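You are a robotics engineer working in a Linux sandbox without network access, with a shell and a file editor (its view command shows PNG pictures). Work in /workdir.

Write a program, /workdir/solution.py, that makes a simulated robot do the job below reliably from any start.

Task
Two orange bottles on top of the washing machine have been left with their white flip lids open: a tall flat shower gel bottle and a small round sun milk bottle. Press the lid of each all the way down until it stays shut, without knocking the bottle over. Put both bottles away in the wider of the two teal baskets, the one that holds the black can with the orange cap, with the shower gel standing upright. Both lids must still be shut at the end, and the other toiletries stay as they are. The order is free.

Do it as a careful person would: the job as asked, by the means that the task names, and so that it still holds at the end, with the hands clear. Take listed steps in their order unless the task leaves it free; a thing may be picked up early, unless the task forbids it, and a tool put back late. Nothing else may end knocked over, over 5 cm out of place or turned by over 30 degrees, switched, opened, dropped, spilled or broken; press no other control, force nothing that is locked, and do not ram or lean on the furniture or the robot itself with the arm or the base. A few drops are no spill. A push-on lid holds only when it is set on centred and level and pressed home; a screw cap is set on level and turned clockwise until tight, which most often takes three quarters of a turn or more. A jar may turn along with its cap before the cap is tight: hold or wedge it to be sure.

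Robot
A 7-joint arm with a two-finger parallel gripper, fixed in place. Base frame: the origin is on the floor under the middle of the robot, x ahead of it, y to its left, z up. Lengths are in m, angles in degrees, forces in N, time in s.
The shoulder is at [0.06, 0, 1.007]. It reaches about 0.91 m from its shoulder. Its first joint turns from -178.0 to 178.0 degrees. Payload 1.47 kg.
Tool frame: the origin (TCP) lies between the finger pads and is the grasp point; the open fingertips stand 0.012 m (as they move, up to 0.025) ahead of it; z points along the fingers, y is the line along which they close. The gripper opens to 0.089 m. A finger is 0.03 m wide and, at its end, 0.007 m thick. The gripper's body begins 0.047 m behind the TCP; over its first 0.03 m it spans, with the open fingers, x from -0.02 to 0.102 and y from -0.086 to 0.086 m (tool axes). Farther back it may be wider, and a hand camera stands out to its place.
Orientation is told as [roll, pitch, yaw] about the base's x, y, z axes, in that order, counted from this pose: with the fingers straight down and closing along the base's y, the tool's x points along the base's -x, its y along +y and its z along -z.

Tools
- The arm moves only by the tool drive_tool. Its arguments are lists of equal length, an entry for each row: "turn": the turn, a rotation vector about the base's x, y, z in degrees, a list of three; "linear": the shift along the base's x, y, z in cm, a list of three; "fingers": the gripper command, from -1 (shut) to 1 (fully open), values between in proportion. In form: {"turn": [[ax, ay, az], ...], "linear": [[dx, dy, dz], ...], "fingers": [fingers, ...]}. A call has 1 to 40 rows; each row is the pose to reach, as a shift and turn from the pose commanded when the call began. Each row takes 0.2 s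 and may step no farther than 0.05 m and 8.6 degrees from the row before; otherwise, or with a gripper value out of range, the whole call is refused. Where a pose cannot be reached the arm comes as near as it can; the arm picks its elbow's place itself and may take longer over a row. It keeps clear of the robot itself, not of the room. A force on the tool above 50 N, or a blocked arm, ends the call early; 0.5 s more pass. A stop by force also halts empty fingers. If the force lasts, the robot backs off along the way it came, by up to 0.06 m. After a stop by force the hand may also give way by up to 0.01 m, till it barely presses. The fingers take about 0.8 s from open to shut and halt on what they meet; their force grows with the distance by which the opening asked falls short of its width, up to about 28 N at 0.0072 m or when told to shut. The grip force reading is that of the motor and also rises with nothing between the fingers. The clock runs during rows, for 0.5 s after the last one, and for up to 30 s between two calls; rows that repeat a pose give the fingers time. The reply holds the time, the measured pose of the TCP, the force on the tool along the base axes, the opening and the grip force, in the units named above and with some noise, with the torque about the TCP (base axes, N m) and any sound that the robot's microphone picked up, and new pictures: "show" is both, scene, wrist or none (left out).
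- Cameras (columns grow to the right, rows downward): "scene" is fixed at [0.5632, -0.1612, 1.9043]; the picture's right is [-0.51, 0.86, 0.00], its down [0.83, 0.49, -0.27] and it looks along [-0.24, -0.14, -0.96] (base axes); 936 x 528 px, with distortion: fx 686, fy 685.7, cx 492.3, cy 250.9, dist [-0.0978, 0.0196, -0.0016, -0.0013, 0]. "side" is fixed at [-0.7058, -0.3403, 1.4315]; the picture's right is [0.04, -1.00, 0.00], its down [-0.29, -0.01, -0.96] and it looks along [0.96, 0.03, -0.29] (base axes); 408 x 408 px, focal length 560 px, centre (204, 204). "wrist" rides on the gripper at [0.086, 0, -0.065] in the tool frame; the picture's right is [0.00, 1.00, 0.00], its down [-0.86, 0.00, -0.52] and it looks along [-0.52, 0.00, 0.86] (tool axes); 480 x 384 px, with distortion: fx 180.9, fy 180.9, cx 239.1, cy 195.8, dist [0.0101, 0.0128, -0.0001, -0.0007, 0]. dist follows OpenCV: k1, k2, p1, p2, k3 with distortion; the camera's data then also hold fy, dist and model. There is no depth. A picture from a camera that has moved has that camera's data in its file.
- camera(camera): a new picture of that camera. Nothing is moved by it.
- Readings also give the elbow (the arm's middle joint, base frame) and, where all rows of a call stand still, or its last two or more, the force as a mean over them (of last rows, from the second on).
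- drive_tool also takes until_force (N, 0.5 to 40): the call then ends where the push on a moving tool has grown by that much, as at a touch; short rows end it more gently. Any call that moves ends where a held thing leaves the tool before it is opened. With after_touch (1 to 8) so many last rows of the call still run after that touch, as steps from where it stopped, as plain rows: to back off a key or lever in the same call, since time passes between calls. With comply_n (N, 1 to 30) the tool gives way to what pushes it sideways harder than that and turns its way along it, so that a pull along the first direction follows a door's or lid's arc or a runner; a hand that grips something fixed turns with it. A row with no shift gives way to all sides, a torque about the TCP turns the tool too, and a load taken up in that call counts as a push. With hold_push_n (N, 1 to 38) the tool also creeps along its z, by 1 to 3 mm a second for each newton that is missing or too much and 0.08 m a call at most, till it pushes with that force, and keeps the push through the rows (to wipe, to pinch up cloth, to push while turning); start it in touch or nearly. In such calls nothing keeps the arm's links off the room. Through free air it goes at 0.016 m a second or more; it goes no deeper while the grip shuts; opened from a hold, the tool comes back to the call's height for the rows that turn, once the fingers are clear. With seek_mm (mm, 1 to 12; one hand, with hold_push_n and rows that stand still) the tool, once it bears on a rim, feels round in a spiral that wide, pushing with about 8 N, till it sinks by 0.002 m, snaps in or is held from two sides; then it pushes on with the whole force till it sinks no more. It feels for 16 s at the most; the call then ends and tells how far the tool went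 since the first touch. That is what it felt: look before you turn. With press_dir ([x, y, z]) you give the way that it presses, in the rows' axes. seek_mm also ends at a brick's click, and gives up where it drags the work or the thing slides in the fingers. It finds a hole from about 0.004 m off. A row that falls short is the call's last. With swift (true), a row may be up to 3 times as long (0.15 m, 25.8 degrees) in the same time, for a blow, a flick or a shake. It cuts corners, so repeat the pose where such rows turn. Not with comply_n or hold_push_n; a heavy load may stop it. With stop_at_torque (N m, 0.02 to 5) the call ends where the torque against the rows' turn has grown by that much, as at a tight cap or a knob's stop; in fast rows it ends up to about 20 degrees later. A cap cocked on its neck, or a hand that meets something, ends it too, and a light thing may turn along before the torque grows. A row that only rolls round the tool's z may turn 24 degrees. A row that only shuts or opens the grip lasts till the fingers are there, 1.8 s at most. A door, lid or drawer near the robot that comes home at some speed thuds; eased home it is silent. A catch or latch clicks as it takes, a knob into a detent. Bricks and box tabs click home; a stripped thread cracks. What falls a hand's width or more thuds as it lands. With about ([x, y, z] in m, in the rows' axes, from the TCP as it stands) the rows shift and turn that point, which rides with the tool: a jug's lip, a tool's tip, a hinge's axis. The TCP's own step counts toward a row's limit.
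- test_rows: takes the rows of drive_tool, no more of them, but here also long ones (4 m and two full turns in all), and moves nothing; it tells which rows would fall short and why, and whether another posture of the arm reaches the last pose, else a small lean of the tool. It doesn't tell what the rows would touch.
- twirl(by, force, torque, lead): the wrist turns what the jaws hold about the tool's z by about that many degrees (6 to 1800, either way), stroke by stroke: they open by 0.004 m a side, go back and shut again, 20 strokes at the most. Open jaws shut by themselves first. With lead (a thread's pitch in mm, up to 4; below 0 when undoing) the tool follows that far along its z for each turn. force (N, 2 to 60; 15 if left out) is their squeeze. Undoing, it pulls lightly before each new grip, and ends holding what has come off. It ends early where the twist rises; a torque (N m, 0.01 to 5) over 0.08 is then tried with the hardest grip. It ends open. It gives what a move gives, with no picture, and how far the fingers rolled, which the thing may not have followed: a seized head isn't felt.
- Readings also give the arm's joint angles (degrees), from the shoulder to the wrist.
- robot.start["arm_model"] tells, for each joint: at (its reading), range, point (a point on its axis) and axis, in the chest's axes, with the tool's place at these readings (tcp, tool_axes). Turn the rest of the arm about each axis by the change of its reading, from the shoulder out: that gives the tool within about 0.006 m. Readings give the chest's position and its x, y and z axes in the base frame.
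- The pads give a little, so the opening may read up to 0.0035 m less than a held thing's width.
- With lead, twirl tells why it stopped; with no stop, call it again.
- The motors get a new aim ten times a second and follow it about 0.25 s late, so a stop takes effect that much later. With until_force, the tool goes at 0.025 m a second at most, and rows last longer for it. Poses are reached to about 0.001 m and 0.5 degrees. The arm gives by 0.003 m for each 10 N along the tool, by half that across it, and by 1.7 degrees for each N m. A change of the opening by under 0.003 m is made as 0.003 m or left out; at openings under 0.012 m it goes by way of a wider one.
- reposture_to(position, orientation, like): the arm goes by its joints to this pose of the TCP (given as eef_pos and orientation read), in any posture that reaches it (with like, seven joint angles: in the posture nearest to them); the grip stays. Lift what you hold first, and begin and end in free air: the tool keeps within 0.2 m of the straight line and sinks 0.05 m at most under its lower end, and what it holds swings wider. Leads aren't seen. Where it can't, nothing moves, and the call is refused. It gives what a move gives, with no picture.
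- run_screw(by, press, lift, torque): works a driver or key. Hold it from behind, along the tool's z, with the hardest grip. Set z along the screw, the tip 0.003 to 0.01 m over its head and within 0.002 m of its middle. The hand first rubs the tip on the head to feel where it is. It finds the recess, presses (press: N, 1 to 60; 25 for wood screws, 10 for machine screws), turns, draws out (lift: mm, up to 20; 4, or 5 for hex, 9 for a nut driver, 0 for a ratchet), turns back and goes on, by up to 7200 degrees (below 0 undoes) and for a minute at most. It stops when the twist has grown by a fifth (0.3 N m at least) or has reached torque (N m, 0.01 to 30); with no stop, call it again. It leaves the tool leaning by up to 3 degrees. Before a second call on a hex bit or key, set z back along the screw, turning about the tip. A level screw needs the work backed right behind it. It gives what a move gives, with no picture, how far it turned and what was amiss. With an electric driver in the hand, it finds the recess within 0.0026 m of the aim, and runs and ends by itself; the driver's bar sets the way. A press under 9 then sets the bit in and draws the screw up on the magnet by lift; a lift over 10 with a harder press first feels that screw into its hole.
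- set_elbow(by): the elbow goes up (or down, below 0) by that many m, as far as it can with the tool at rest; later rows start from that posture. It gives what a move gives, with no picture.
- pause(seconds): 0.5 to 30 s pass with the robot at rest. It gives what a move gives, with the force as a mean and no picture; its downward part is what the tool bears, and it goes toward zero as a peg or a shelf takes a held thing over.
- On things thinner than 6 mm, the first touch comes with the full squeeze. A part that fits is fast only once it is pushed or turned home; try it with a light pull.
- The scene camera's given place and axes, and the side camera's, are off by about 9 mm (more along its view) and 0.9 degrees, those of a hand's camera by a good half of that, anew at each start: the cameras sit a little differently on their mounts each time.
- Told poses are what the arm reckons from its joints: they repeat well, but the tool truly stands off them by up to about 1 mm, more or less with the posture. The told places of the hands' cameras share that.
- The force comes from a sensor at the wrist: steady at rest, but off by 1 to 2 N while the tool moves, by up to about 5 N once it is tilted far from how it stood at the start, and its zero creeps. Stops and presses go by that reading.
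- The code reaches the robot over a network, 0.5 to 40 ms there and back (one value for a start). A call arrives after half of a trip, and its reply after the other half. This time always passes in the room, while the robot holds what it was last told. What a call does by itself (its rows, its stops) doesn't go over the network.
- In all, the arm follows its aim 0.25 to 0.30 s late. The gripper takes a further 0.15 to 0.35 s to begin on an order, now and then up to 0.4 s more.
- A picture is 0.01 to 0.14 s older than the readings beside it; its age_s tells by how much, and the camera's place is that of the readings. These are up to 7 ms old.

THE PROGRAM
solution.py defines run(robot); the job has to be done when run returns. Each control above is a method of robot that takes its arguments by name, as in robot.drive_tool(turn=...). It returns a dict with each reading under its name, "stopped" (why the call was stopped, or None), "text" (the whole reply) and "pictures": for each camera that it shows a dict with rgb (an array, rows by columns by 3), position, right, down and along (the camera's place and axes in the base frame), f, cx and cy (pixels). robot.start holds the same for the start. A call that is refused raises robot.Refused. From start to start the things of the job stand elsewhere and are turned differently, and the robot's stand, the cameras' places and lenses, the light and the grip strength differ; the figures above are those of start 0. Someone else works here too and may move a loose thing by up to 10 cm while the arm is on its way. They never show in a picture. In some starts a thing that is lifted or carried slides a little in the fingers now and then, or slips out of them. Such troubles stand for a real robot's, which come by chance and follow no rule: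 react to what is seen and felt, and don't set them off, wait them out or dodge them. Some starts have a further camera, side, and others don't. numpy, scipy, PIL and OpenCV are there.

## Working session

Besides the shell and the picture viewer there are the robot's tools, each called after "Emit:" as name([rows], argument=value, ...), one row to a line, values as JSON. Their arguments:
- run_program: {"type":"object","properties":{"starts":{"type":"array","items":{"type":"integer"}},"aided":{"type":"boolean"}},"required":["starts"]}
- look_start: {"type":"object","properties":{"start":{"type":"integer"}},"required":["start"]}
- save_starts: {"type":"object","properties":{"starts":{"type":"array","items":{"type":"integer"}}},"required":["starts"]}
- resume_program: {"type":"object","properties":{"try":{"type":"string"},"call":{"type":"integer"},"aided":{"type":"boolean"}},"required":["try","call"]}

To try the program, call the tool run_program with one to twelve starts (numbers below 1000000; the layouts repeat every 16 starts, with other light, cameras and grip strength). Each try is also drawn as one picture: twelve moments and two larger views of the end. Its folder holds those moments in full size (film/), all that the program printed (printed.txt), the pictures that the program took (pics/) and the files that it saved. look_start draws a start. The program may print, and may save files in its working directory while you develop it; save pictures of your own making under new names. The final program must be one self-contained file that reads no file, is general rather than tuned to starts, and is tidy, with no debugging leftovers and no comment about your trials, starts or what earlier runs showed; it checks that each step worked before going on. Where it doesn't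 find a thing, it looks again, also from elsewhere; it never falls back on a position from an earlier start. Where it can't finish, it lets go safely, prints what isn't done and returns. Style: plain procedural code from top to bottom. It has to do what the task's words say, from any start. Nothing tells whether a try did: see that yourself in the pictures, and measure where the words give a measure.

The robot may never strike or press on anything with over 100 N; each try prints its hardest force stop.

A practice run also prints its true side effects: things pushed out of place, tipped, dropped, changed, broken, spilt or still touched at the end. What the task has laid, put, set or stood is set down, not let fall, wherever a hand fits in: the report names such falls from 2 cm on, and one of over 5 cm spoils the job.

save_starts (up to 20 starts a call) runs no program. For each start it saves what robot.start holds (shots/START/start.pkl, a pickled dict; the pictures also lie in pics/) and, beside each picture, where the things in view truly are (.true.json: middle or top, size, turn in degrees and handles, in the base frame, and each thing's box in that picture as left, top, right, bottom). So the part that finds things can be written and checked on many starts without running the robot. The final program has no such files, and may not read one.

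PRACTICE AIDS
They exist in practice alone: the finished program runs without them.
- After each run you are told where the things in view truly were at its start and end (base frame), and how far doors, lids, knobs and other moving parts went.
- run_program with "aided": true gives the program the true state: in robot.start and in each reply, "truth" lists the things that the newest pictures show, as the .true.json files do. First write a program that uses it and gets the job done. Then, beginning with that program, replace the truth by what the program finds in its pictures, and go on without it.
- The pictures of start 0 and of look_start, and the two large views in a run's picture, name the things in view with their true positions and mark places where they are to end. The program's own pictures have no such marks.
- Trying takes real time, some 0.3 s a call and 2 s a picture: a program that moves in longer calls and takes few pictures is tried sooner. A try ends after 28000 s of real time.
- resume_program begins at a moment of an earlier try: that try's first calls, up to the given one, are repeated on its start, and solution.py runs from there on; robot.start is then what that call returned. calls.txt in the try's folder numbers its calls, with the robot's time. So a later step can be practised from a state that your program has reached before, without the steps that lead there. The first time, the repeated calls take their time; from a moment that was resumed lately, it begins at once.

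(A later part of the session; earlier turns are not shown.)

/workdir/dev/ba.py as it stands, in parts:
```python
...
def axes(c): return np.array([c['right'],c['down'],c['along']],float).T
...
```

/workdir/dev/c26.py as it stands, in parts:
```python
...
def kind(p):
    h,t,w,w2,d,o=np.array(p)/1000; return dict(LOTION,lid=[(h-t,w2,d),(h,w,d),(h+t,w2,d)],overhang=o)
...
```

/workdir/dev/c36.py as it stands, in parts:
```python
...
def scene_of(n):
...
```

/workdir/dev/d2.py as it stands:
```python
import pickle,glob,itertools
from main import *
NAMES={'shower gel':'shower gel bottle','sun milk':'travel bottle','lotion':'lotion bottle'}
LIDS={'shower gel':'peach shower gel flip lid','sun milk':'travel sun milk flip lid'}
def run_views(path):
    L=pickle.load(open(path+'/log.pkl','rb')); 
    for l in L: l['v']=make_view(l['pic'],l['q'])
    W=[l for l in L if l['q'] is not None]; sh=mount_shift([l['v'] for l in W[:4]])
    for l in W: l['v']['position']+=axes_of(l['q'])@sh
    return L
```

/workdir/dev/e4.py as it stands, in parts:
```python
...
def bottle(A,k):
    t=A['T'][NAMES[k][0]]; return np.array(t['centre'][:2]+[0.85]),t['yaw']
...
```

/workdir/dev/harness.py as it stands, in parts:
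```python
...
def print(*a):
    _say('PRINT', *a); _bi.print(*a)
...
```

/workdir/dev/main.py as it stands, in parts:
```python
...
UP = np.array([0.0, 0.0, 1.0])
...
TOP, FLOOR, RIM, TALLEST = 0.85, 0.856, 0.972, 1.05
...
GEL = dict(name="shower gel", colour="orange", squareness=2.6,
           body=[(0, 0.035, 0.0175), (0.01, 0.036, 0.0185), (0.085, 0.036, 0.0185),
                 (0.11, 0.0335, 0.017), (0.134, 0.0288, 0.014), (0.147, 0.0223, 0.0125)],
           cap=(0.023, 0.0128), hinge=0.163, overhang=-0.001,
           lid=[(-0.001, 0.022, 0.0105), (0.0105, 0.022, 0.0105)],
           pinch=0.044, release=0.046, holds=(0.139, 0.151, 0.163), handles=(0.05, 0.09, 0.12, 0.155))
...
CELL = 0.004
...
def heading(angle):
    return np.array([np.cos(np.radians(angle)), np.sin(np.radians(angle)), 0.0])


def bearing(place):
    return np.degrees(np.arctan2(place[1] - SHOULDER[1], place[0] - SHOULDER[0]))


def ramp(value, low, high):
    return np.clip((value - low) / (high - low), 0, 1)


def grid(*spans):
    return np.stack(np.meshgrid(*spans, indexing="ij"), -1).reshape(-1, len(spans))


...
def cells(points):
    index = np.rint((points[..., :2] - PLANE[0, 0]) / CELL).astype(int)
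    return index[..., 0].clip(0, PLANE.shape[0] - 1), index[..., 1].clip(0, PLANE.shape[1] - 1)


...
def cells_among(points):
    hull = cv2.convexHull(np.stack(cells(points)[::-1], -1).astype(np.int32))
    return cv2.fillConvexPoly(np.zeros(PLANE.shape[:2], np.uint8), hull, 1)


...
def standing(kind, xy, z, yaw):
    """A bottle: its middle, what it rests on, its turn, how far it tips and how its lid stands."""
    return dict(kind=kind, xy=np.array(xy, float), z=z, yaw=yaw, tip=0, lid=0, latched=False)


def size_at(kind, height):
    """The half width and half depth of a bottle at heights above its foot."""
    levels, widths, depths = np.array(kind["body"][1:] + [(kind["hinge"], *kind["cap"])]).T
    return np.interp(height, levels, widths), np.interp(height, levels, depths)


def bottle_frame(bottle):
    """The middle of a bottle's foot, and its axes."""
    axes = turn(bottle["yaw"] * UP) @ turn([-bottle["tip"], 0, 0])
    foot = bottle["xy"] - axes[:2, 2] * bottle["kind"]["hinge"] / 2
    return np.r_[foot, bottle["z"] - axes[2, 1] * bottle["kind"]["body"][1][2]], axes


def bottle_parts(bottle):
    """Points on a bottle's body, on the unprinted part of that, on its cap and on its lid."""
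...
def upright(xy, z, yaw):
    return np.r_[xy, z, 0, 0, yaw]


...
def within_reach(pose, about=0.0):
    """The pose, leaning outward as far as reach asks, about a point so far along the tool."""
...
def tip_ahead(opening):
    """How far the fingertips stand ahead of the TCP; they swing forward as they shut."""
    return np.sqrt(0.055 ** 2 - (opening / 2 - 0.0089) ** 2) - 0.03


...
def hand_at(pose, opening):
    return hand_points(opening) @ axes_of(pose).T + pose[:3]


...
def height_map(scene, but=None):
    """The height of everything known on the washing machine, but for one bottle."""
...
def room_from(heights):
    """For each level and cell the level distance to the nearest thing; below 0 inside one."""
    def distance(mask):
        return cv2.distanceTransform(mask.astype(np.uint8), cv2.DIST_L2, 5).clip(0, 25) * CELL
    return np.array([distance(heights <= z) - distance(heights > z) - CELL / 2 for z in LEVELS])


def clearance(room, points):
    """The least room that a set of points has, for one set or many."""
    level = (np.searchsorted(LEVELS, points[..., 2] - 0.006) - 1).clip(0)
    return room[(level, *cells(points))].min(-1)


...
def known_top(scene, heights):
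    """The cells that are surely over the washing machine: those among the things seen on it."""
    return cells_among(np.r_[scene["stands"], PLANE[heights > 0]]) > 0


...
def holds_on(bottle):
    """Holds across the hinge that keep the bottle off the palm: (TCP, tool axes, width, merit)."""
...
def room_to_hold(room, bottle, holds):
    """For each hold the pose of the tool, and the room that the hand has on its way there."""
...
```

```bash
cd /workdir/dev; sed -n 880,1320p main.py
```

```text
def feel_lid(arm, bottle, yaw, ahead):
    """Touch the lid lightly, for its height above the hinge."""
    move(arm, over_lid(bottle, yaw, ahead, 0.02), about=tip_ahead(0))
    if not move(arm, over_lid(bottle, yaw, ahead, 0.006), about=tip_ahead(0), until_force=2):
        raise RuntimeError("its lid was not under the fingertips")
    return backed_off(here(arm), -tip_ahead(0))[2] - hinge_of(bottle)[0][2]


def press_home(arm):
    """Press down by small steps until the catch clicks or the force is high, then ease off."""
    depth, clicked = 0, False
    while not clicked and depth < 0.045:
        now = drive(arm, np.outer([0.0015, 0.003, 0.003], -UP))
        depth, clicked = depth + 0.003, "click" in now["text"]
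        if now["stopped"] or now["ft_force"][2] > 44:
            break
    drive(arm, np.outer([0.3, 0.6, 1, 1], (depth + 0.008) * UP))
    return clicked


def press_lid(arm, bottle, yaw):
    """Stroke the lid down with the shut fingertips, and press it until it is felt to stay shut."""
    grip(arm, 0)
    if bottle["lid"] > 0:
        stroke = [over_lid(bottle, yaw, *point) for point in (
            (0.002, 0.034), (0.002, 0.03), (0.003, 0.025), (0.008, 0.021), (0.013, 0.016))]
        move(arm, stroke[0], about=tip_ahead(0))
        move(arm, *stroke[1:], step=0.004, about=tip_ahead(0))
    for ahead in (0.016, 0.026, 0.032):
        before = feel_lid(arm, bottle, yaw, ahead)
        shut = bottle["latched"] and before < LATCHED_BELOW
        if not shut:
            clicked = press_home(arm)
            after = feel_lid(arm, bottle, yaw, ahead)
            shut = after < LATCHED_BELOW or (clicked and after < before - 0.0015)
        move(arm, over_lid(bottle, yaw, ahead, 0.03), about=tip_ahead(0))
        if shut:
            return
    raise RuntimeError("its lid does not stay shut")


def lid_is_at_hand(scene, bottle):
    """Whether the lid can be swung, and pressed with the hand upright, as the bottle stands."""
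    if bottle["latched"]:
        return True
    if not in_reach(over_lid(bottle, 0, 0.016, LID_THICKNESS)):
        return False
    room = room_from(height_map(scene, bottle["kind"]))
    return bottle["lid"] != LID_OPEN or bool(swings_for(room, bottle))


def shut_lid(arm, scene, bottle):
    """Shut the lid of a standing bottle from wherever it is, or feel that it is still shut."""
    kind, bottles = bottle["kind"], scene["bottles"]
    if bottle["lid"] == LID_OPEN:
        swing_lid(arm, scene, bottle)
        bottle = bottles[kind["name"]] = dict(bottle, lid=LID_HALF)
    yaws = bottle["yaw"] + np.arange(90, 450, 180 if bottle["lid"] else 15)
    poses = hand_poses(scene, bottle, yaws, kind["hinge"] + 0.035, 0)
    if not poses:
        raise LookupError("there is no room for the hand above it")
    yaw = min((pose[5] for pose in poses), key=lambda yaw: abs(yaw - here(arm)[5]))
    bottle = look_closely(arm, scene, bottle, yaw, kind["release"])
    bottles[kind["name"]] = dict(bottle, lid=LID_HALF, latched=False)
    press_lid(arm, bottle, yaw)
    bottles[kind["name"]] = dict(bottle, lid=0, latched=True)
    return bottles[kind["name"]]


# ---------------------------------------------------------------- planning where a bottle goes

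def load_points(kind, yaw, hold):
    """Points under a bottle in the upright hand, and on that hand as it lets go, about the foot."""
    foot = rings([(0, *size_at(kind, 0))], kind["squareness"]) @ turn(yaw * UP).T
    hand = hand_at(upright([0, 0], hold, yaw), kind["release"])
    return np.r_[foot, foot / 2, [np.zeros(3)]], hand


def spots_for(room, basket, kind, hold):
    """Rows of (room, x, y, yaw) for standing the bottle on the basket's floor, the best first."""
    places = PLANE[from_rim(basket) < -0.036]
    places, spots = np.c_[places, np.full(len(places), FLOOR)], []
    for yaw in bearing(basket["xy"]) + np.arange(45, 316, 10):
        foot, hand = load_points(kind, yaw, hold)
        free = clearance(room, places[:, None] + foot)
        fits = places[free > 0]
        free = np.minimum(free[free > 0], clearance(room, fits[:, None] + hand))
        spots.append(np.c_[free, fits[:, :2], np.full(len(fits), yaw)][free > 0.001])
    spots = np.concatenate(spots)
    return spots[np.argsort(-spots[:, 0])]


def gap_to(kind, spot, points):
    """The level room between a bottle on a spot of the basket's floor and sets of points."""
    x, y, z = np.moveaxis((points - [spot[1], spot[2], FLOOR]) @ turn(spot[3] * UP), -1, 0)
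    width, depth = size_at(kind, z - 0.006)
    gap = np.hypot((np.abs(x) - width + depth).clip(0), y) - depth
    return np.where(z < kind["hinge"] + 0.02, gap, 1).min(-1)


def plan_spot(scene, kind, hold, grasps):
    """The pose for setting down with the most room, also for a bottle that is still to come."""
    room, other = room_from(height_map(scene, kind)), MILK if kind is GEL else GEL
    spots = spots_for(room, scene["wide"], kind, hold)
    if not len(spots):
        raise LookupError("no free place for it shows in the basket")
    spots = spots[::len(spots) // 1200 + 1]
    merits = spots[:, 0]
    later = spots_for(room, scene["wide"], other, other["holds"][0])
    if len(later) and other["name"] not in scene["placed"]:
        later = later[::len(later) // 150 + 1]
        needed = np.array([np.concatenate(load_points(other, yaw, other["holds"][0])) + [x, y, FLOOR]
                           for _, x, y, yaw in later])
        left = [np.minimum(gap_to(kind, spot, needed) - CELL, later[:, 0]).max() for spot in spots]
        merits = np.minimum(merits, left) + 0.1 * (merits + left)
    turns = np.abs(spots[:, 3:] - [grasp[5] for grasp in grasps]).min(1)
    _, x, y, yaw = spots[np.argmax(merits - 5e-6 * turns)]
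    return upright([x, y], FLOOR + hold, yaw)


def plan_grasps(scene, bottle):
    """The surest hold that there is room for, and the poses that give it."""
    kind = bottle["kind"]
    yaws = bottle["yaw"] + (np.array([0, 180]) if kind is GEL else np.r_[55:126:10, 235:306:10])
    for hold in kind["holds"]:
        grasps = hand_poses(scene, bottle, yaws, hold, kind["release"] + 0.004)
        if grasps:
            return hold, grasps
    raise LookupError("there is no room for the hand around it")


def known_top(scene, heights):
    """The cells that are surely over the washing machine: those among the things seen on it."""
    return cells_among(np.r_[scene["stands"], PLANE[heights > 0]]) > 0


def plan_carry(scene, kind, start, end):
    """Poses from start to end that stay low, over the top, and beside things rather than over them."""
    heights, hold = height_map(scene, kind), end[2] - FLOOR
    shares = np.linspace(0, 1, 25)
    yaws = start[5] + shares * (end[5] - start[5])
    loads = np.array([np.concatenate(load_points(kind, yaw, hold)) for yaw in yaws])
    bends = (start[:2] + end[:2]) / 2 + grid(*[np.arange(-0.16, 0.17, 0.02)] * 2)
    first, second = [np.linalg.norm(bends - p[:2], axis=1)[:, None] + 1e-6 for p in (start, end)]
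    gone = shares * (first + second)
    paths = (start[:2] + ramp(gone, 0, first)[..., None] * (bends - start[:2])[:, None]
             + ramp(gone, first, first + second)[..., None] * (end[:2] - bends)[:, None])
    feet = np.dstack([paths, np.full(gone.shape, TOP)])
    lifts = ndimage.maximum_filter1d(lift_needed(heights, feet[:, :, None] + loads), 3)
    lifts = np.minimum(np.maximum.accumulate(lifts, 1),
                       np.maximum.accumulate(lifts[:, ::-1], 1)[:, ::-1])
    beyond = ramp(ndimage.distance_transform_edt(~known_top(scene, heights)) * CELL, 0.01, 0.06)
    risk = 0.15 + 2 * lifts + (0.3 * (heights > 0) + 0.8 * beyond)[cells(feet)]
    best = (risk.mean(1) * gone[:, -1] + lifts.max(1)).argmin()
    return [upright(xy, TOP + lift + hold, yaw)
            for xy, lift, yaw in zip(paths[best], lifts[best], yaws)]


# ---------------------------------------------------------------- carrying a bottle

def take(arm, grasp, width, way, about):
    """Move in, grip, and note the way so that the bottle can be brought back along it."""
    move(arm, grasp, step=0.02)
    if abs(grip(arm, 0) - width) > 0.008:
        raise RuntimeError("it was not between the fingers")
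    arm["load"] = dict(grasp=grasp, way=way, about=about, sag=0.0, aside=0.0)


def note_slide(arm, kind):
    """See how far the upright bottle has slid down and aside in the fingers. Returns the view."""
    load, view = arm["load"], look(arm)
    to_hand = FINGERS_DOWN @ axes_of(view["pose"]).T
    in_hand = dict(view, position=to_hand @ (view["position"] - view["pose"][:3]),
                   axes=to_hand @ view["axes"])

    def fit(slide):
        bottle = standing(kind, [slide[0], 0], -load["about"] - slide[1] - 0.002, 0)
        return likeness([in_hand], bottle)[0] - 4 * abs(slide[0])

    slide = max(grid(np.arange(-6, 7) * 0.005, np.arange(-1, 13) * 0.005), key=fit)
    slide = max(slide + grid(*[np.arange(-4, 5) * 0.001] * 2), key=fit)
    if fit(slide) < 0.45:
        raise RuntimeError("it does not show between the fingers")
    load["aside"], load["sag"] = slide * (np.abs(slide) > 0.004)
    return view


def set_down(arm, pose):
    """Lower the load to the pose until it bears. Returns how much sooner than expected it did."""
    about = arm["load"]["about"]
    pose = raised(pose, arm["load"]["sag"])
    pose[:3] -= arm["load"]["aside"] * heading(pose[5])
    over = at_height(pose, max(here(arm)[2], pose[2] + 0.005))
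    move(arm, over, at_height(pose, min(over[2], pose[2] + 0.025)), step=0.03, about=about,
         tolerance=0.05)
    for _ in range(15):
        if arm["now"]["ft_force"][2] > 6:
            drive(arm, [0.003 * UP])
    for _ in range(4):
        before = here(arm)[2]
        touched = move(arm, raised(pose, -0.012), about=about, until_force=2.5)
        if not touched or here(arm)[2] < pose[2] + 0.003 or here(arm)[2] > before - 0.003:
            break
    return here(arm)[2] - pose[2]


def release(arm, opening):
    grip(arm, opening)
    arm["load"] = None
    move(arm, backed_off(here(arm), 0.07), step=0.025, tolerance=0.02)


def put_away(arm, scene, bottle):
    """Carry the standing bottle into the wide basket and stand it there."""
    kind = bottle["kind"]
    survey_basket(arm, scene)
    hold, grasps = plan_grasps(scene, bottle)
    goal = plan_spot(scene, kind, hold, grasps)
    grasp = min(grasps, key=lambda pose: abs(pose[5] - goal[5]) + 1000 * abs(axes_of(pose)[2, 0]))
    way = plan_carry(scene, kind, grasp, goal)
    grasp[:2] += look_closely(arm, scene, bottle, grasp[5], kind["release"] + 0.004)["xy"] - bottle["xy"]
    take(arm, grasp, 2 * size_at(kind, hold - 0.022)[1], way, hold)
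    if bottle["z"] == TOP:
        scene["before"][kind["name"]] = scene["wide"]["views"]
    # A tall bottle can slide far enough to catch on things, so it is looked at before it passes over.
    climb = 1 + np.argmax([pose[2] - hold > RIM for pose in way]) if kind is GEL else len(way)
    move(arm, raised(grasp, 0.008), raised(grasp, 0.018), *way[:climb], step=0.03, about=hold)
    if way[climb:]:
        note_slide(arm, kind)
        if arm["load"]["sag"] > 0.022:
            raise RuntimeError("it slid too far in the fingers")
        move(arm, *[raised(pose, arm["load"]["sag"]) for pose in way[climb:]], about=hold)
    if basket_moved(note_slide(arm, kind), scene["wide"]):
        raise RuntimeError("the basket no longer stands where it was seen")
    if set_down(arm, goal) > 0.015:
        note_slide(arm, kind)
        if set_down(arm, goal) > 0.015:
            raise RuntimeError("it met something above the basket's floor")
    yaw = bottle["yaw"] + goal[5] - grasp[5]
    scene["bottles"][kind["name"]] = dict(bottle, xy=goal[:2], z=FLOOR, yaw=yaw)
    scene["placed"].add(kind["name"])
    release(arm, kind["release"])
    return scene["bottles"][kind["name"]]


def open_place(scene, heights):
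    """The place on the washing machine, in easy reach, that is farthest from things and edges."""
    inward = ndimage.distance_transform_edt(known_top(scene, heights)) * CELL
    merit = np.minimum(room_from(heights)[0], 0.07 + inward) + 0.01 * inward
    return PLANE.reshape(-1, 2)[(merit * (inward > 0) * cells_near(SHOULDER[:2], 0.6)).argmax()]


def holds_on(bottle):
    """Holds across the hinge that keep the bottle off the palm: (TCP, tool axes, width, merit)."""
    kind = bottle["kind"]
    points, holds = np.concatenate(bottle_parts(dict(bottle, xy=np.zeros(2), z=0, yaw=0, tip=0))), []
    for handle, slant, flip in grid(kind["handles"], range(0, 151, 15), [90, 270]):
        width = 2 * size_at(kind, handle)[0]
        axes = turn([slant, 0, 0]) @ turn(flip * UP) @ FINGERS_DOWN
        tcp = handle * UP + (0.007 - tip_ahead(width)) * axes[:, 2]
        if ((points - tcp) @ axes[:, 2]).min() > -0.044:
            off_middle = abs(handle / kind["hinge"] - 0.45) * np.sin(np.radians(slant))
            holds.append((tcp, axes, width, -0.01 * off_middle - 5e-5 * abs(slant - 45)))
    return holds


def room_to_hold(room, bottle, holds):
    """For each hold the pose of the tool, and the room that the hand has on its way there."""
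    (foot, axes), poses, gaps = bottle_frame(bottle), [], []
    for tcp, hand, width, _ in holds:
        pose = pose_of(foot + axes @ tcp, axes @ hand)
        points = np.concatenate([hand_at(backed_off(pose, back), opening) for back in (0, 0.04)
                                 for opening in (width, min(width + 0.016, OPEN))])
        in_range = roll_is_free(pose) and in_reach(pose, spare=0.02)
        fits = in_range and points[:, 2].min() > TOP + 0.001 and (axes @ hand)[2, 2] < -0.2
        poses.append(pose)
        gaps.append(min(clearance(room, points), 0.012) if fits else -1)
    return poses, np.array(gaps)


def lowest_way(room, bottle, grasp, end, width):
    """Poses from the grasp to the end, lifted just enough for the hand and the bottle to pass."""
    held = (np.concatenate(bottle_parts(bottle)) - grasp[:3]) @ axes_of(grasp)
    held, way = np.r_[held, hand_points(width)], np.linspace(grasp, end, 20)
    points = np.array([held @ axes_of(pose).T + pose[:3] for pose in way])
    wanted = np.minimum(clearance(room, points[0]) + 0.002 * np.arange(-1, 19), 0.004)
    lifts = np.maximum(TOP + 0.01 - points[..., 2].min(1), 0.008)
    while (clearance(room, points + lifts[:, None, None] * UP) < wanted).any():
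        lifts += 0.01
    return [raised(pose, lift) for pose, lift in zip(way, lifts)]


def plan_rearranging(scene, bottle):
    """A grasp, end pose, width and way that stand the bottle in the open, or else lay it there."""
    heights, holds = height_map(scene, bottle["kind"]), holds_on(bottle)
    room, xy = room_from(heights), open_place(scene, heights)
    grasps, gaps_now = room_to_hold(room, bottle, holds)
    options, standing_holds = [], np.zeros(len(holds), bool)
    for tip, yaw in grid(STANDING + LYING if bottle["tip"] else STANDING, range(0, 360, 30)):
        target = dict(bottle, xy=xy, z=TOP, yaw=yaw, tip=tip)
        ends, gaps = room_to_hold(room, target, holds)
        standing_holds |= (gaps > 0.004) & (tip == 0)
        # Best is standing, and next best is lying so that it can be stood up from there.
        merit = 1 if tip == 0 else 0.5 * (standing_holds & (gaps > 0.004)).any()
        if bottle["tip"] == 0:
            merit += max(swings_for(room, target), default=[-0.1])[0]
        if clearance(room, np.concatenate(bottle_parts(target))) > 0.006:
            options += [(merit + gap + hold[3] - 2e-5 * np.abs(end - grasp)[3:].sum(),
                         grasp, end, hold[2]) for gap, hold, grasp, end
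                        in zip(np.minimum(gaps, gaps_now), holds, grasps, ends) if gap > 0]
    if not options:
        return None
    options = sorted(options, key=lambda option: -option[0])[:40]
    options = [(*option, lowest_way(room, bottle, *option[1:])) for option in options]
    return max(options, key=lambda option: option[0] - 0.2 * option[4][0][2] + 0.2 * option[1][2])[1:]


def plan_dragging(scene, bottle):
    """The shut fingertips' pose on a lying bottle, and a shift that gives room to take it."""
    kind, heights, (foot, axes) = bottle["kind"], height_map(scene, bottle["kind"]), bottle_frame(bottle)
    room, holds, body = room_from(heights), holds_on(bottle), np.concatenate(bottle_parts(bottle))
    beyond = ndimage.distance_transform_edt(~known_top(scene, heights)) * CELL
    touch = foot + 0.4 * kind["hinge"] * axes[:, 2] + (size_at(kind, 0)[1] + tip_ahead(0)) * UP
    poses = [upright(touch[:2], touch[2], bearing(touch) + roll) for roll in range(30, 331, 15)]
    hands = np.array([hand_at(within_reach(pose, tip_ahead(0)), 0) for pose in poses])
    wanted, options = np.minimum(clearance(room, body) + 0.002 * np.arange(-1, 7), 0.006), []
    # A round bottle would roll away if it were dragged sideways.
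    for way, length in grid(range(90, 450, 20 if kind is GEL else 180), [0.025, 0.05, 0.075, 0.1]):
        shifts = np.outer(np.linspace(0, length, 8), heading(bottle["yaw"] + way))
        gaps, moved = clearance(room, body + shifts[:, None]), bottle["xy"] + shifts[-1, :2]
        free = clearance(room, hands[:, None] + shifts[:, None]).min(1)
        if (gaps >= wanted).all() and free.max() > 0 and beyond[cells(moved)] < 0.01:
            merit = max(room_to_hold(room, dict(bottle, xy=moved), holds)[1].max(), 0)
            options.append((merit + 0.2 * (gaps[-1] - gaps[0]), poses[free.argmax()], shifts))
    merit, pose, shifts = max(options, key=lambda option: option[0], default=(0, None, None))
    if merit < 0.002:
        raise LookupError("it is where the hand cannot take it")
    return pose, shifts


def drag(arm, scene, bottle):
    """Bear on a lying bottle with the shut fingertips and draw it away from its neighbours."""
    pose, shifts = plan_dragging(scene, bottle)
    travel(arm, raised(pose, 0.02), 0)
    if not move(arm, raised(pose, -0.012), about=tip_ahead(0), until_force=3):
        raise RuntimeError("it was not under the fingertips")
    drive(arm, np.r_[np.zeros((6, 3)), np.linspace(0, shifts[-1], 16)], hold_push_n=8)
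    drive(arm, np.outer([0.005, 0.01, 0.03], UP))
    scene["bottles"][bottle["kind"]["name"]]["xy"] = bottle["xy"] + shifts[-1, :2]


def rearrange(arm, scene, bottle):
    """Take a bottle that has fallen or stands awkwardly, and set it down in the open."""
    plan = plan_rearranging(scene, bottle)
    if plan is None and bottle["tip"] in LYING:
        drag(arm, scene, bottle)
        return
    if plan is None:
        raise LookupError("it is where the hand cannot take it")
    scene["placed"].discard(bottle["kind"]["name"])
    grasp, end, width, way = plan
    opening = min(width + 0.016, OPEN)
    travel(arm, backed_off(grasp, 0.04), opening)
    take(arm, grasp, width, way, 0.0)
    move(arm, *way, step=0.025, tolerance=0.01)
    if set_down(arm, end) > 0.03:
        raise RuntimeError("it did not come down as planned")
    scene["bottles"][bottle["kind"]["name"]].update(
        xy=end[:2], z=TOP, tip=0, yaw=bottle["yaw"] + end[5] - grasp[5])
    release(arm, opening)


def let_go(arm, scene, kind):
    """After trouble, bring back what is still held, and get the hand free."""
    load = arm["load"]
    if load and arm["now"]["gripper_width"] < 0.012:
        scene["bottles"][kind["name"]]["xy"] = here(arm)[:2]
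    elif load:
        reached = np.argmin([np.linalg.norm(pose[:2] - here(arm)[:2]) for pose in load["way"]])
        back = [raised(pose, load["sag"]) for pose in load["way"][reached::-1]]
        try:
            move(arm, back[0], about=load["about"], tolerance=0.05)
            move(arm, *back, step=0.03, about=load["about"], tolerance=0.02)
            set_down(arm, load["grasp"])
        except RuntimeError as trouble:
            print(f"On the way back with the {kind['name']}: {trouble}.")
            if arm["now"]["gripper_width"] > 0.012:
                drive(arm, np.outer(np.arange(1, 13) * 0.02, -UP), until_force=3)
    arm["load"] = None
    grip(arm, min(arm["now"]["gripper_width"] + 0.014, OPEN))
    drive(arm, np.outer([0.015, 0.03, 0.045], -axes_of(here(arm))[:, 2]))


# ---------------------------------------------------------------- the job

def tidy_bottle(arm, scene, kind):
    """Shut one bottle and put it away, starting afresh after trouble. False if it is not done."""
    dead_ends = 0
    for attempt in range(14):
        try:
            if scene["wide"] is None or scene["wide"]["contents"] is None:
                find_baskets(arm, scene, sweep=attempt % 2)
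            bottle = find_bottle(arm, scene, kind)
            if bottle is None:
                print(f"The {kind['name']} is nowhere to be seen within reach.")
                return False
            if bottle["tip"] > 0 or not lid_is_at_hand(scene, bottle):
                rearrange(arm, scene, bottle)
                continue
            if bottle["z"] == TOP or kind["name"] not in scene["placed"]:
                bottle = put_away(arm, scene, shut_lid(arm, scene, bottle))
            shut_lid(arm, scene, bottle)
            return True
        except LookupError as trouble:
            print(f"No way to go on with the {kind['name']}: {trouble}.")
            dead_ends += 1
            if dead_ends == 3:
                break
        except (RuntimeError, arm["robot"].Refused) as trouble:
            print(f"Trouble with the {kind['name']}: {trouble}.")
            let_go(arm, scene, kind)
    return False


def run(robot):
    arm = dict(robot=robot, now=robot.start, opening=OPEN, mount=None, load=None)
    scene = dict(wide=None, narrow=None, bottles={}, stands=[], before={}, placed=set())
    done = {kind["name"]: tidy_bottle(arm, scene, kind) for kind in (GEL, MILK)}
    try:
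        gel = scene["bottles"].get(GEL["name"])
        if gel and not (done[GEL["name"]]
                        and refine(look_around(arm, gel["xy"]), gel)["likeness"] > 0.7):
            done[GEL["name"]] = tidy_bottle(arm, scene, GEL)
        travel(arm, at_height(here(arm), TALLEST + 0.12), OPEN)
    except (RuntimeError, robot.Refused) as trouble:
        print(f"Trouble during the last look: {trouble}.")
    for name in done:
        if not done[name]:
            print(f"Not done: the {name} is not shut and put away.")
```

```bash
cd /workdir/dev; cat harness.py; echo -------; cat drops.py; echo ------; cat c40.py; echo -----; cat c36.py; cat show.sh; cat ed.py
```

```text
# ======== development harness
import pickle as _pk, time as _tm, traceback as _tb, builtins as _bi
_LOG = []; _S = dict(f=None, t=0, truth={}, depth=0)
def _say(*a):
    _bi.print(f"{_S['t']:6.1f}", ' ' * _S['depth'], *a, file=_S['f'], flush=True)
def print(*a):
    _say('PRINT', *a); _bi.print(*a)
_NAMES = {'shower gel': 'shower gel bottle', 'sun milk': 'travel bottle', 'lotion': 'lotion bottle'}
def _short(v):
    if isinstance(v, dict) and 'kind' in v:
        t = _S['truth'].get(_NAMES[v['kind']['name']]); e = ''
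        if t: e = f" ERR {((v['xy'] - t['centre'][:2]) * 1000).round(1)} yaw {round((v['yaw'] - t['yaw'] + 180) % 360 - 180)} tilt {t['tilt']}"
        return f"<{v['kind']['name']} {v['xy'].round(4)} yaw {v['yaw']:.0f} lid {v['lid']} tip {v['tip']:.0f} z {v['z']} like {v.get('likeness', 0):.2f}{e}>"
    if isinstance(v, dict) and 'size' in v: return f"<basket {v['xy'].round(4)} yaw {v['yaw']} score {v['score']:.2f}>"
    if isinstance(v, dict): return '<view>' if 'rgb' in v else '<dict>'
    if isinstance(v, np.ndarray): return str(v.round(3).tolist()) if v.size < 20 else f'<array {v.shape}>'
    if isinstance(v, (list, tuple)): return '(' + ' '.join(_short(x) for x in v[:4]) + (f' ..{len(v)})' if len(v) > 4 else ')')
    return f'{v:.4f}' if isinstance(v, float) else str(v)
def _wrap(name, enter):
    f = globals()[name]
    def g(*a, **k):
        if enter: _S['depth'] += 1
        t0 = _tm.process_time()
        try: r = f(*a, **k)
        except Exception as e:
            if not type(e) in (RuntimeError, LookupError): _say('!', name, repr(e)[:200])
            raise
        finally:
            if enter: _S['depth'] -= 1
        _say('<', name, _short(r), f'cpu {_tm.process_time() - t0:.0f}' * (_tm.process_time() - t0 > 6)); return r
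    globals()[name] = g
for _n in 'find_bottle shut_lid put_away let_go rearrange'.split():
    if _n in globals(): _wrap(_n, True)
for _n in 'recognise plan_spot feel_lid press_home set_down plan_rearranging plan_dragging spout_ways tidy_bottle'.split():
    if _n in globals(): _wrap(_n, False)
_make_view = make_view
def make_view(picture, pose=None):
    _LOG.append(dict(pic=picture, q=pose, t=_S['t'], truth=dict(_S['truth']), by=[f.name for f in _tb.extract_stack()[-8:-1]]))
    return _make_view(picture, pose)
_plan_carry = plan_carry
def plan_carry(*a):
    way = _plan_carry(*a); _say('way', [tuple((q[:3] * 1000).round().astype(int).tolist()) for q in way[::3]]); return way
_note_slide = note_slide
def note_slide(arm, kind):
    v = _note_slide(arm, kind); t = _S['truth'].get(_NAMES[kind['name']]); q = here(arm)
    e = '' if not t else ((np.array(t['centre']) - q[:3]) @ axes_of(q) * [-1, 1, 1] - [0, 0, arm['load']['about'] - t['size'][2] / 2]).round(3)
    _say('slide', round(arm['load']['aside'], 3), round(arm['load']['sag'], 3), 'true', e, 'w', arm['now']['gripper_width']); return v
_refine = refine
def refine(views, bottle):
    r = _refine(views, bottle)
    if _tb.extract_stack()[-2].name in ('look_closely', 'run') and (r['likeness'] < 0.8 or np.linalg.norm(r['xy'] - bottle['xy']) > 0.004): _say('  close', _short(r), 'off', ((r['xy'] - bottle['xy']) * 1000).round(1))
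    return r
_take = take
def take(arm, grasp, width, way, about):
    _take(arm, grasp, width, way, about); _say('took', round(width, 4), arm['now']['gripper_width'])
    if _tb.extract_stack()[-2].name == 'put_away': _S['carry'] = way
class _Robot:
    def __init__(s, r): s.r = r; s.start = r.start; s.Refused = r.Refused; s.note(r.start)
    def note(s, r):
        _S['t'] = r.get('t', _S['t'])
        if 'joint angles' in r: _S['j'] = np.maximum(_S.get('j', 0), np.abs(r['joint angles']))
        for t in r.get('truth') or []:
            n = t['name']
            if n == 'shower gel bottle' and abs(t['size'][0] - 0.072) > 0.003: continue
            if n == 'shower gel bottle' and abs(t['centre'][2] - 0.937) < 0.002 and min(abs(t['yaw'] + 179), abs(t['yaw'] + 173)) < 2: continue
            o = _S['truth'].get(n); k = 'centre' if 'centre' in t else 'top'
            if o and k in o and (n in _NAMES.values() or 'teal basket' in n) and np.linalg.norm(np.subtract(o[k], t[k])) > 0.003: _say('TRUTH moved', n, o[k], '->', t[k], t.get('yaw'), t.get('tilt'))
            if o and 'flip lid' in n and abs(o['now'] - t['now']) > 1: _say('TRUTH lid', n, t['now'])
            _S['truth'][n] = t
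    def __getattr__(s, name):
        def call(**k):
            r = getattr(s.r, name)(**k); s.note(r)
            if 'short' in r['text'] and _S.setdefault('ns', 0) < 3: _S['ns'] += 1; _say('  SHORT', [l for l in r['text'].split('\n') if 'short' in l], r['joint angles'])
            snd = [l for l in r['text'].split('\n') if 'heard' in l]
            if name != 'camera' and (snd or r['stopped'] and 'changed by' not in r['stopped'] or np.linalg.norm(r['ft_force']) > 10) and not any(f.name == 'feel_lid' or f.name == 'press_home' and not snd for f in _tb.extract_stack()):
                _say('  call', name, (r['stopped'] or '')[:60], snd, r.get('eef_pos'), r.get('ft_force'), r.get('gripper_width'))
            return r
        return call
_run = run
def run(robot):
    _S['f'] = open('out.txt', 'w')
    try: _run(_Robot(robot))
    except Exception: _say(_tb.format_exc()); raise
    finally: _say('END', 'joints', _S['j']); _pk.dump(_LOG, open('log.pkl', 'wb'))
-------

# ======== test only: the hand is opened during a carry, to practise the recovery
_move = move
def move(arm, *targets, **k):
    load = arm['load']
    if load and _tb.extract_stack()[-2].name == 'put_away':
        name = 'gel' if load['about'] > 0.12 else 'milk'
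        rng = _S.setdefault('rng', np.random.default_rng(int(abs(sum(arm['robot'].start['joint angles'])) * 10) + SEED))
        if DROPS[name] > 0:
            at = load.setdefault('drop', int(rng.integers(*SPAN)))
            spot = load['way'][at][:2]
            hit = [i for i, q in enumerate(targets) if np.allclose(q[:2], spot)]
            if hit:
                DROPS[name] -= 1
                _move(arm, *targets[:hit[0] + 1], **k)
                _say('DROP', name, at, here(arm)[:3].round(3))
                arm['opening'] = arm['now']['gripper_width'] + 0.012
                d = (load['way'][min(at + 1, 24)] - load['way'][at])[:3] * [1, 1, 0]
                drive(arm, np.outer([0.5, 1, 1.5, 2], d)); drive(arm, np.outer([0.02, 0.04], UP)); grip(arm, 0)
                raise RuntimeError('it slipped out of the fingers')
    return _move(arm, *targets, **k)
------
from c36 import *; import time
sc=scene_of(3); b=dict(standing(GEL,[0.405,-0.52],TOP,185),tip=90)
for rep in range(2):
    t0=time.time(); p=plan_rearranging(sc,b); print(p and [np.round(x,3) for x in p[:3]],time.time()-t0)
    try:
        pose,sh=plan_dragging(sc,b); print(pose.round(3),sh[-1].round(3),time.time()-t0)
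        p=plan_rearranging(sc,dict(b,xy=b['xy']+sh[-1,:2])); print(' then',p and [np.round(x,3) for x in p[:3]])
    except LookupError as e: print(e)
    sc['bottles'].pop('sun milk',None)
sc=scene_of(3); k=MILK; hold,gr=plan_grasps(sc,sc['bottles']['sun milk']); t0=time.time(); g=plan_spot(sc,k,hold,gr); print(g[:2]-sc['wide']['xy'],g[5],time.time()-t0)
sc['bottles']['sun milk']=standing(MILK,g[:2],FLOOR,0); print(spots_for(room_from(height_map(sc,GEL)),sc['wide'],GEL,0.139)[:2])
-----
from d2 import *; import json, main as m
from scipy import ndimage
L=run_views('../runs/012_start15'); S=[l['v'] for l in L if 'survey_basket' in l['by']][:6]
c0=np.array([0.52,-0.169]); C0=contents_of(S,dict(xy=c0,yaw=4,size=WIDE))
def truth(n):
    T={}
    for f in glob.glob(f'../shots/{n}/pics/*.true.json'):
        d=json.load(open(f)); d=d if isinstance(d,list) else d.get('things',d)
        for t in d:
            if t['name']=='shower gel bottle' and abs(t['centre'][2]-0.931)>0.002: continue
            T[t['name']]=t
    return T
def scene_of(n):
    T=truth(n); c=np.array(T['big teal basket']['top'][:2]) if 'big teal basket' in T else np.array(T['lotion bottle']['centre'][:2])+[0.157,0.147]
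    wide=dict(xy=c,yaw=4,size=WIDE,contents=ndimage.shift(C0,(c-c0)/CELL,order=0))
    sc=dict(wide=wide,narrow=dict(xy=c+[0.075,-0.3],yaw=5,size=NARROW,contents=None),bottles={},stands=[],before={},placed=set())
    sc['bottles']['lotion']=dict(standing(LOTION,c+[-0.157,-0.147],TOP,0),spouts=[156,162,168])
    for k in (GEL,MILK):
        t=T[NAMES[k['name']]]; sc['bottles'][k['name']]=dict(standing(k,t['centre'][:2],TOP,t['yaw']),lid=100)
    sc['stands']=[b['xy'] for b in sc['bottles'].values()]
    return sc
if __name__=='__main__':
  for n in range(16):
    sc=scene_of(n); out=[]
    for k in (GEL,MILK):
        b=sc['bottles'][k['name']]; room=room_from(height_map(sc,k)); sw=swings_for(room,b)
        out.append(f"| {'ok' if lid_is_at_hand(sc,b) else 'MOVE'} sw {np.round(max(sw,default=[-1,0,0]),3).tolist()}")
        out.append('press %d'%len(hand_poses(sc,b,b['yaw']+np.array([90,270]),k['hinge']+0.035,0)))
        b['lid']=0
        try:
            hold,gr=plan_grasps(sc,b); goal=plan_spot(sc,k,hold,gr); g=min(gr,key=lambda p:abs(p[5]-goal[5])); way=plan_carry(sc,k,g,goal)
            z=np.array([q[2]-hold-TOP for q in way]); out.append(f"hold {hold} n{len(gr)} turn {goal[5]-g[5]:.0f} up@{(z>0.04).argmax()} max {z.max():.2f} x{min(q[0] for q in way)-sc['wide']['xy'][0]:.2f}")
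            sc['placed'].add(k['name']); sc['bottles'][k['name']]=dict(b,xy=goal[:2],z=FLOOR,yaw=goal[5])
        except RuntimeError as e: out.append(str(e))
    print(n,'%.3f'%np.linalg.norm(sc['stands'][0]-sc['stands'][1]),*out)
#!/bin/bash
# show.sh RUN [from time]
awk -v t=${2:-0} '$1+0>=t || $1+0==0' /workdir/runs/$1/out.txt | grep -v -E "recognise|< shut_lid|< put_away|< let_go|press_home|plan_spot|tidy_bottle" | sed -E 's/shower gel bottle|peach shower gel flip|shower gel/gel/; s/travel sun milk flip|travel bottle|sun milk/milk/; s/ +/ /g; s/\.0,/,/g' | cut -c1-170
class E:
    def __init__(s,f='main.py'): s.f=f; s.s=open(f).read()
    def between(s,a,b,new):
        i=s.s.index(a); j=s.s.index(b,i); s.s=s.s[:i]+new+s.s[j:]
    def rep(s,a,b):
        assert s.s.count(a)==1,(s.s.count(a),a); s.s=s.s.replace(a,b)
    def save(s): compile(s.s,s.f,'exec'); open(s.f,'w').write(s.s)
```

```bash
cd /workdir/dev; cat main.py harness.py > ../solution.py; cat > c41.py <<'EOF'
from c36 import *; import time
sc=scene_of(3); bottle=dict(standing(GEL,[0.405,-0.52],TOP,185),tip=90)
print(sc['wide']['xy'], sc['narrow']['xy'], {k:v['xy'] for k,v in sc['bottles'].items()})
kind, heights, (foot, axes) = bottle["kind"], height_map(sc, bottle["kind"]), bottle_frame(bottle)
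room, holds, body = room_from(heights), holds_on(bottle), np.concatenate(bottle_parts(bottle))
beyond = ndimage.distance_transform_edt(~known_top(sc, heights)) * CELL
touch = foot + 0.4 * kind["hinge"] * axes[:, 2] + (size_at(kind, 0)[1] + tip_ahead(0)) * UP
poses = [upright(touch[:2], touch[2], bearing(touch) + roll) for roll in range(30, 331, 15)]
hands = np.array([hand_at(within_reach(pose, tip_ahead(0)), 0) for pose in poses])
print('foot',foot,'touch',touch,'body clr',clearance(room,body),'hands',clearance(room,hands).round(3))
wanted = np.minimum(clearance(room, body) + 0.002 * np.arange(-1, 7), 0.006)
for way, length in grid(range(90, 450, 20), [0.025, 0.05, 0.075, 0.1]):
    shifts = np.outer(np.linspace(0, length, 8), heading(bottle["yaw"] + way))
    gaps, moved = clearance(room, body + shifts[:, None]), bottle["xy"] + shifts[-1, :2]
    free = clearance(room, hands[:, None] + shifts[:, None]).min(1)
    if (gaps>=wanted).all(): print((bottle['yaw']+way)%360,length,gaps[-1].round(3),free.max().round(3),beyond[cells(moved)].round(3),room_to_hold(room, dict(bottle, xy=moved), holds)[1].max().round(3))
img=cv2.applyColorMap((ramp(heights,0.84,1.06)*255).astype(np.uint8),cv2.COLORMAP_JET); img[cells_among(body)>0]=(0,140,255); img[(beyond==0)&(heights==0)&(cells_among(body)==0)]=(200,200,200)
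cv2.imwrite('tmp.png',cv2.resize(img[60:230,60:300],None,fx=4,fy=4,interpolation=0))
EOF
python c41.py
```

```text
[ 0.52  -0.166] [ 0.595 -0.466] {'lotion': array([ 0.363, -0.313]), 'shower gel': array([ 0.356, -0.44 ]), 'sun milk': array([ 0.323, -0.522])}
foot [ 0.39789681 -0.43881013  0.8685    ] touch [ 0.40357936 -0.50376203  0.91127513] body clr -0.010000001 hands [-0.03  -0.022 -0.016 -0.019 -0.018 -0.022 -0.034 -0.038 -0.034 -0.031
 -0.037 -0.038 -0.051 -0.074 -0.082 -0.08  -0.072 -0.051 -0.034 -0.038
 -0.034]
115.0 0.075 0.007 -0.016 0.0 -0.016
115.0 0.1 0.006 -0.016 0.0 -0.01
135.0 0.025 0.004 -0.016 0.0 -0.016
155.0 0.025 0.006 -0.016 0.0 -0.006
175.0 0.025 0.002 -0.016 0.0 0.002
195.0 0.025 0.002 -0.016 0.0 0.007
215.0 0.025 0.009 -0.016 0.0 0.012
215.0 0.05 0.014 -0.016 0.0 0.012
215.0 0.075 0.002 -0.016 0.016 0.012
235.0 0.05 0.007 -0.016 0.004 0.012
255.0 0.075 0.002 -0.016 0.033 0.012
```

Emit:
run_program(starts=[19,20,21], aided=true)

```text
start 19: the program ran to its end; ended at 429 s after 286 calls; force stops 0; side effects: none; picture: runs/015_start19/film.png
truly, at the start (base frame, m): peach shower gel flip lid middle [0.336, -0.439, 1.024], turned to 100.0 degrees (shut 0.0, open 150.0); travel sun milk flip lid middle [0.317, -0.503, 0.944], turned to 100.0 degrees (shut 0.0, open 150.0); shower gel bottle middle [0.356, -0.44, 0.931], turned 87.0 degrees; travel bottle middle [0.323, -0.522, 0.891], turned 17.0 degrees; mascara cap middle [0.43, -0.145, 0.949], turned -177.0 degrees; cedar shower gel flip lid middle [0.548, -0.242, 1.025], turned to -0.0 degrees (shut 0.0, open 150.0); toner bottle cap middle [0.608, -0.118, 0.975], turned 121.0 degrees; mascara cap middle [0.449, -0.212, 0.949], turned -175.0 degrees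; clay mask tube middle [0.472, -0.133, 0.918], turned 180.0 degrees; deodorant can cap middle [0.616, -0.239, 0.992], turned 160.0 degrees; rose body lotion pump middle [0.357, -0.311, 1.037], slid to -0.0 (shut 0.0, open 0.012); mascara tube middle [0.43, -0.145, 0.896], turned -177.0 degrees; hair wax jar lid middle [0.494, -0.187, 0.899], turned 117.0 degrees; storage basket middle [0.52, -0.166, 0.912], turned -176.0 degrees; toothpaste tube middle [0.561, -0.193, 0.931], turned -170.0 degrees; toner bottle middle [0.608, -0.118, 0.919], turned 121.0 degrees
truly, at the end (base frame, m): peach shower gel flip lid middle [0.537, -0.124, 1.025], turned to -0.0 degrees (shut 0.0, open 150.0); travel sun milk flip lid middle [0.385, -0.401, 0.939], turned to -0.0 degrees (shut 0.0, open 150.0); shower gel bottle middle [0.537, -0.125, 0.937], turned 146.0 degrees; travel bottle middle [0.385, -0.4, 0.891], turned 13.0 degrees; cedar shower gel flip lid middle [0.548, -0.242, 1.025], turned to -0.0 degrees (shut 0.0, open 150.0); toner bottle cap middle [0.608, -0.118, 0.975], turned 121.0 degrees; deodorant can cap middle [0.616, -0.239, 0.992], turned 160.0 degrees; mascara cap middle [0.43, -0.145, 0.949], turned -177.0 degrees; mascara cap middle [0.449, -0.212, 0.949], turned -175.0 degrees; toothpaste tube middle [0.561, -0.193, 0.931], turned -170.0 degrees; shower gel bottle middle [0.548, -0.243, 0.937], turned -179.0 degrees; clay mask tube middle [0.472, -0.133, 0.918], turned 180.0 degrees; toner bottle middle [0.608, -0.118, 0.919], turned 121.0 degrees; storage basket middle [0.52, -0.166, 0.912], turned -176.0 degrees; hair wax jar lid middle [0.494, -0.187, 0.899], turned 117.0 degrees; deodorant can middle [0.616, -0.239, 0.927], turned 160.0 degrees
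truly, parts that move: peach shower gel flip lid turns from 0 (shut) to 150 (open) degrees: 100 at the start, -0 to 100.6 on the way, -0 at the end; travel sun milk flip lid turns from 0 (shut) to 150 (open) degrees: 100 at the start, 0 to 100 on the way, -0 at the end; cedar shower gel flip lid turns from 0 (shut) to 150 (open) degrees: -0 at the start, -0 to -0 on the way, -0 at the end; rose body lotion pump slides from 0 (shut) to 12 (open) mm: -0 at the start, -0 to -0 on the way, -0 at the end; cedar shower gel flip lid turns from 0 (shut) to 150 (open) degrees: -0 at the start, -0 to -0 on the way, -0 at the end; cedar shower gel flip lid turns from 0 (shut) to 150 (open) degrees: -0 at the start, -0 to -0 on the way, -0 at the end; volume conditioner flip lid turns from 0 (shut) to 150 (open) degrees: -0 at the start, -0 to -0 on the way, -0 at the end; programme dial turns from 0 (shut) to 315 (open) degrees: 0 at the start, 0 to 0 on the way, 0 at the end
Trouble with the sun milk: it slipped out of the fingers.
No way to go on with the sun milk: there is no room for the hand around it.
No way to go on with the sun milk: there is no room for the hand around it.
No way to go on with the sun milk: there is no room for the hand around it.
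Not done: the sun milk is not shut and put away.

start 20: the program ran to its end; ended at 388 s after 257 calls; force stops 0; side effects: none; picture: runs/015_start20/film.png
truly, at the start (base frame, m): peach shower gel flip lid middle [0.395, -0.364, 1.024], turned to 100.0 degrees (shut 0.0, open 150.0); travel sun milk flip lid middle [0.356, -0.52, 0.944], turned to 100.0 degrees (shut 0.0, open 150.0); shower gel bottle middle [0.376, -0.361, 0.931], turned -97.0 degrees; travel bottle middle [0.373, -0.51, 0.891], turned 121.0 degrees; rose body lotion pump middle [0.453, -0.32, 1.037], slid to -0.0 (shut 0.0, open 0.012); mascara cap middle [0.526, -0.154, 0.949], turned -177.0 degrees; mascara cap middle [0.545, -0.221, 0.949], turned -175.0 degrees; cedar shower gel flip lid middle [0.644, -0.251, 1.025], turned to -0.0 degrees (shut 0.0, open 150.0); lotion bottle middle [0.459, -0.322, 0.929], turned -110.0 degrees; clay mask tube middle [0.568, -0.142, 0.918], turned 180.0 degrees; mascara tube middle [0.545, -0.221, 0.896], turned -175.0 degrees; face scrub tube middle [0.571, -0.262, 0.918], turned -176.0 degrees; hair wax jar lid middle [0.59, -0.196, 0.899], turned 117.0 degrees
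truly, at the end (base frame, m): peach shower gel flip lid middle [0.644, -0.137, 1.025], turned to -0.0 degrees (shut 0.0, open 150.0); travel sun milk flip lid middle [0.549, -0.101, 0.945], turned to -0.0 degrees (shut 0.0, open 150.0); shower gel bottle middle [0.645, -0.136, 0.937], turned -41.0 degrees; big teal basket top [0.617, -0.175, 0.856], turned -176.0 degrees; travel bottle middle [0.549, -0.101, 0.897], turned -172.0 degrees; cedar shower gel flip lid middle [0.644, -0.252, 1.025], turned to -0.0 degrees (shut 0.0, open 150.0); toner bottle cap middle [0.705, -0.128, 0.975], turned 121.0 degrees; deodorant can cap middle [0.713, -0.249, 0.992], turned 160.0 degrees; mascara cap middle [0.527, -0.154, 0.949], turned -177.0 degrees; mascara cap middle [0.546, -0.221, 0.949], turned -175.0 degrees; toothpaste tube middle [0.657, -0.203, 0.931], turned -170.0 degrees; shower gel bottle middle [0.644, -0.252, 0.937], turned -179.0 degrees; toner bottle middle [0.705, -0.128, 0.919], turned 121.0 degrees; clay mask tube middle [0.569, -0.143, 0.918], turned 180.0 degrees; storage basket middle [0.617, -0.175, 0.912], turned -176.0 degrees; hair wax jar lid middle [0.591, -0.196, 0.899], turned 116.0 degrees
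truly, parts that move: peach shower gel flip lid turns from 0 (shut) to 150 (open) degrees: 100 at the start, -0 to 100.1 on the way, -0 at the end; travel sun milk flip lid turns from 0 (shut) to 150 (open) degrees: 100 at the start, -0 to 100.1 on the way, -0 at the end; rose body lotion pump slides from 0 (shut) to 12 (open) mm: -0 at the start, -0 to -0 on the way, -0 at the end; cedar shower gel flip lid turns from 0 (shut) to 150 (open) degrees: -0 at the start, -0 to -0 on the way, -0 at the end; programme dial turns from 0 (shut) to 315 (open) degrees: 0 at the start, 0 to 0 on the way, 0 at the end; washer power button slides from 0 (shut) to 3 (open) mm: -0 at the start, -0 to -0 on the way, -0 at the end; extra rinse button slides from 0 (shut) to 3 (open) mm: -0 at the start, -0 to -0 on the way, -0 at the end; cedar shower gel flip lid turns from 0 (shut) to 150 (open) degrees: -0 at the start, -0 to -0 on the way, -0 at the end
Trouble with the sun milk: it no longer stands where it was seen.

start 21: the program ran to its end; ended at 385 s after 245 calls; force stops 0; side effects: none; picture: runs/015_start21/film.png
truly, at the start (base frame, m): peach shower gel flip lid middle [0.318, -0.497, 1.024], turned to 100.0 degrees (shut 0.0, open 150.0); travel sun milk flip lid middle [0.399, -0.589, 0.944], turned to 100.0 degrees (shut 0.0, open 150.0); shower gel bottle middle [0.32, -0.478, 0.931], turned 174.0 degrees; big teal basket top [0.558, -0.225, 0.856], turned -176.0 degrees; travel bottle middle [0.411, -0.605, 0.891], turned 37.0 degrees; rose body lotion pump middle [0.395, -0.37, 1.037], slid to -0.0 (shut 0.0, open 0.012); mascara cap middle [0.468, -0.204, 0.949], turned -177.0 degrees; mascara cap middle [0.487, -0.271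, 0.949], turned -175.0 degrees; lotion bottle middle [0.401, -0.372, 0.929], turned -110.0 degrees
truly, at the end (base frame, m): peach shower gel flip lid middle [0.584, -0.188, 1.025], turned to -0.0 degrees (shut 0.0, open 150.0); travel sun milk flip lid middle [0.49, -0.155, 0.945], turned to -0.0 degrees (shut 0.0, open 150.0); shower gel bottle middle [0.584, -0.188, 0.937], turned 149.0 degrees; big teal basket top [0.558, -0.225, 0.856], turned -176.0 degrees; travel bottle middle [0.489, -0.154, 0.897], turned 21.0 degrees; cedar shower gel flip lid middle [0.586, -0.301, 1.025], turned to -0.0 degrees (shut 0.0, open 150.0); toner bottle cap middle [0.646, -0.177, 0.975], turned 121.0 degrees; deodorant can cap middle [0.654, -0.298, 0.992], turned 160.0 degrees; mascara cap middle [0.468, -0.204, 0.949], turned -177.0 degrees; mascara cap middle [0.487, -0.271, 0.949], turned -175.0 degrees; toothpaste tube middle [0.599, -0.252, 0.931], turned -170.0 degrees; shower gel bottle middle [0.586, -0.302, 0.937], turned -179.0 degrees; toner bottle middle [0.646, -0.177, 0.919], turned 121.0 degrees; clay mask tube middle [0.51, -0.192, 0.918], turned 180.0 degrees; storage basket middle [0.558, -0.225, 0.912], turned -176.0 degrees; hair wax jar lid middle [0.532, -0.246, 0.899], turned 117.0 degrees
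truly, parts that move: peach shower gel flip lid turns from 0 (shut) to 150 (open) degrees: 100 at the start, -0 to 100.9 on the way, -0 at the end; travel sun milk flip lid turns from 0 (shut) to 150 (open) degrees: 100 at the start, -0 to 100 on the way, -0 at the end; rose body lotion pump slides from 0 (shut) to 12 (open) mm: -0 at the start, -0 to -0 on the way, -0 at the end; cedar shower gel flip lid turns from 0 (shut) to 150 (open) degrees: -0 at the start, -0 to -0 on the way, -0 at the end; programme dial turns from 0 (shut) to 315 (open) degrees: 0 at the start, 0 to 0 on the way, 0 at the end; cedar shower gel flip lid turns from 0 (shut) to 150 (open) degrees: -0 at the start, -0 to -0 on the way, -0 at the end; cedar shower gel flip lid turns from 0 (shut) to 150 (open) degrees: -0 at the start, -0 to -0 on the way, -0 at the end; washer power button slides from 0 (shut) to 3 (open) mm: -0 at the start, -0 to -0 on the way, -0 at the end
```

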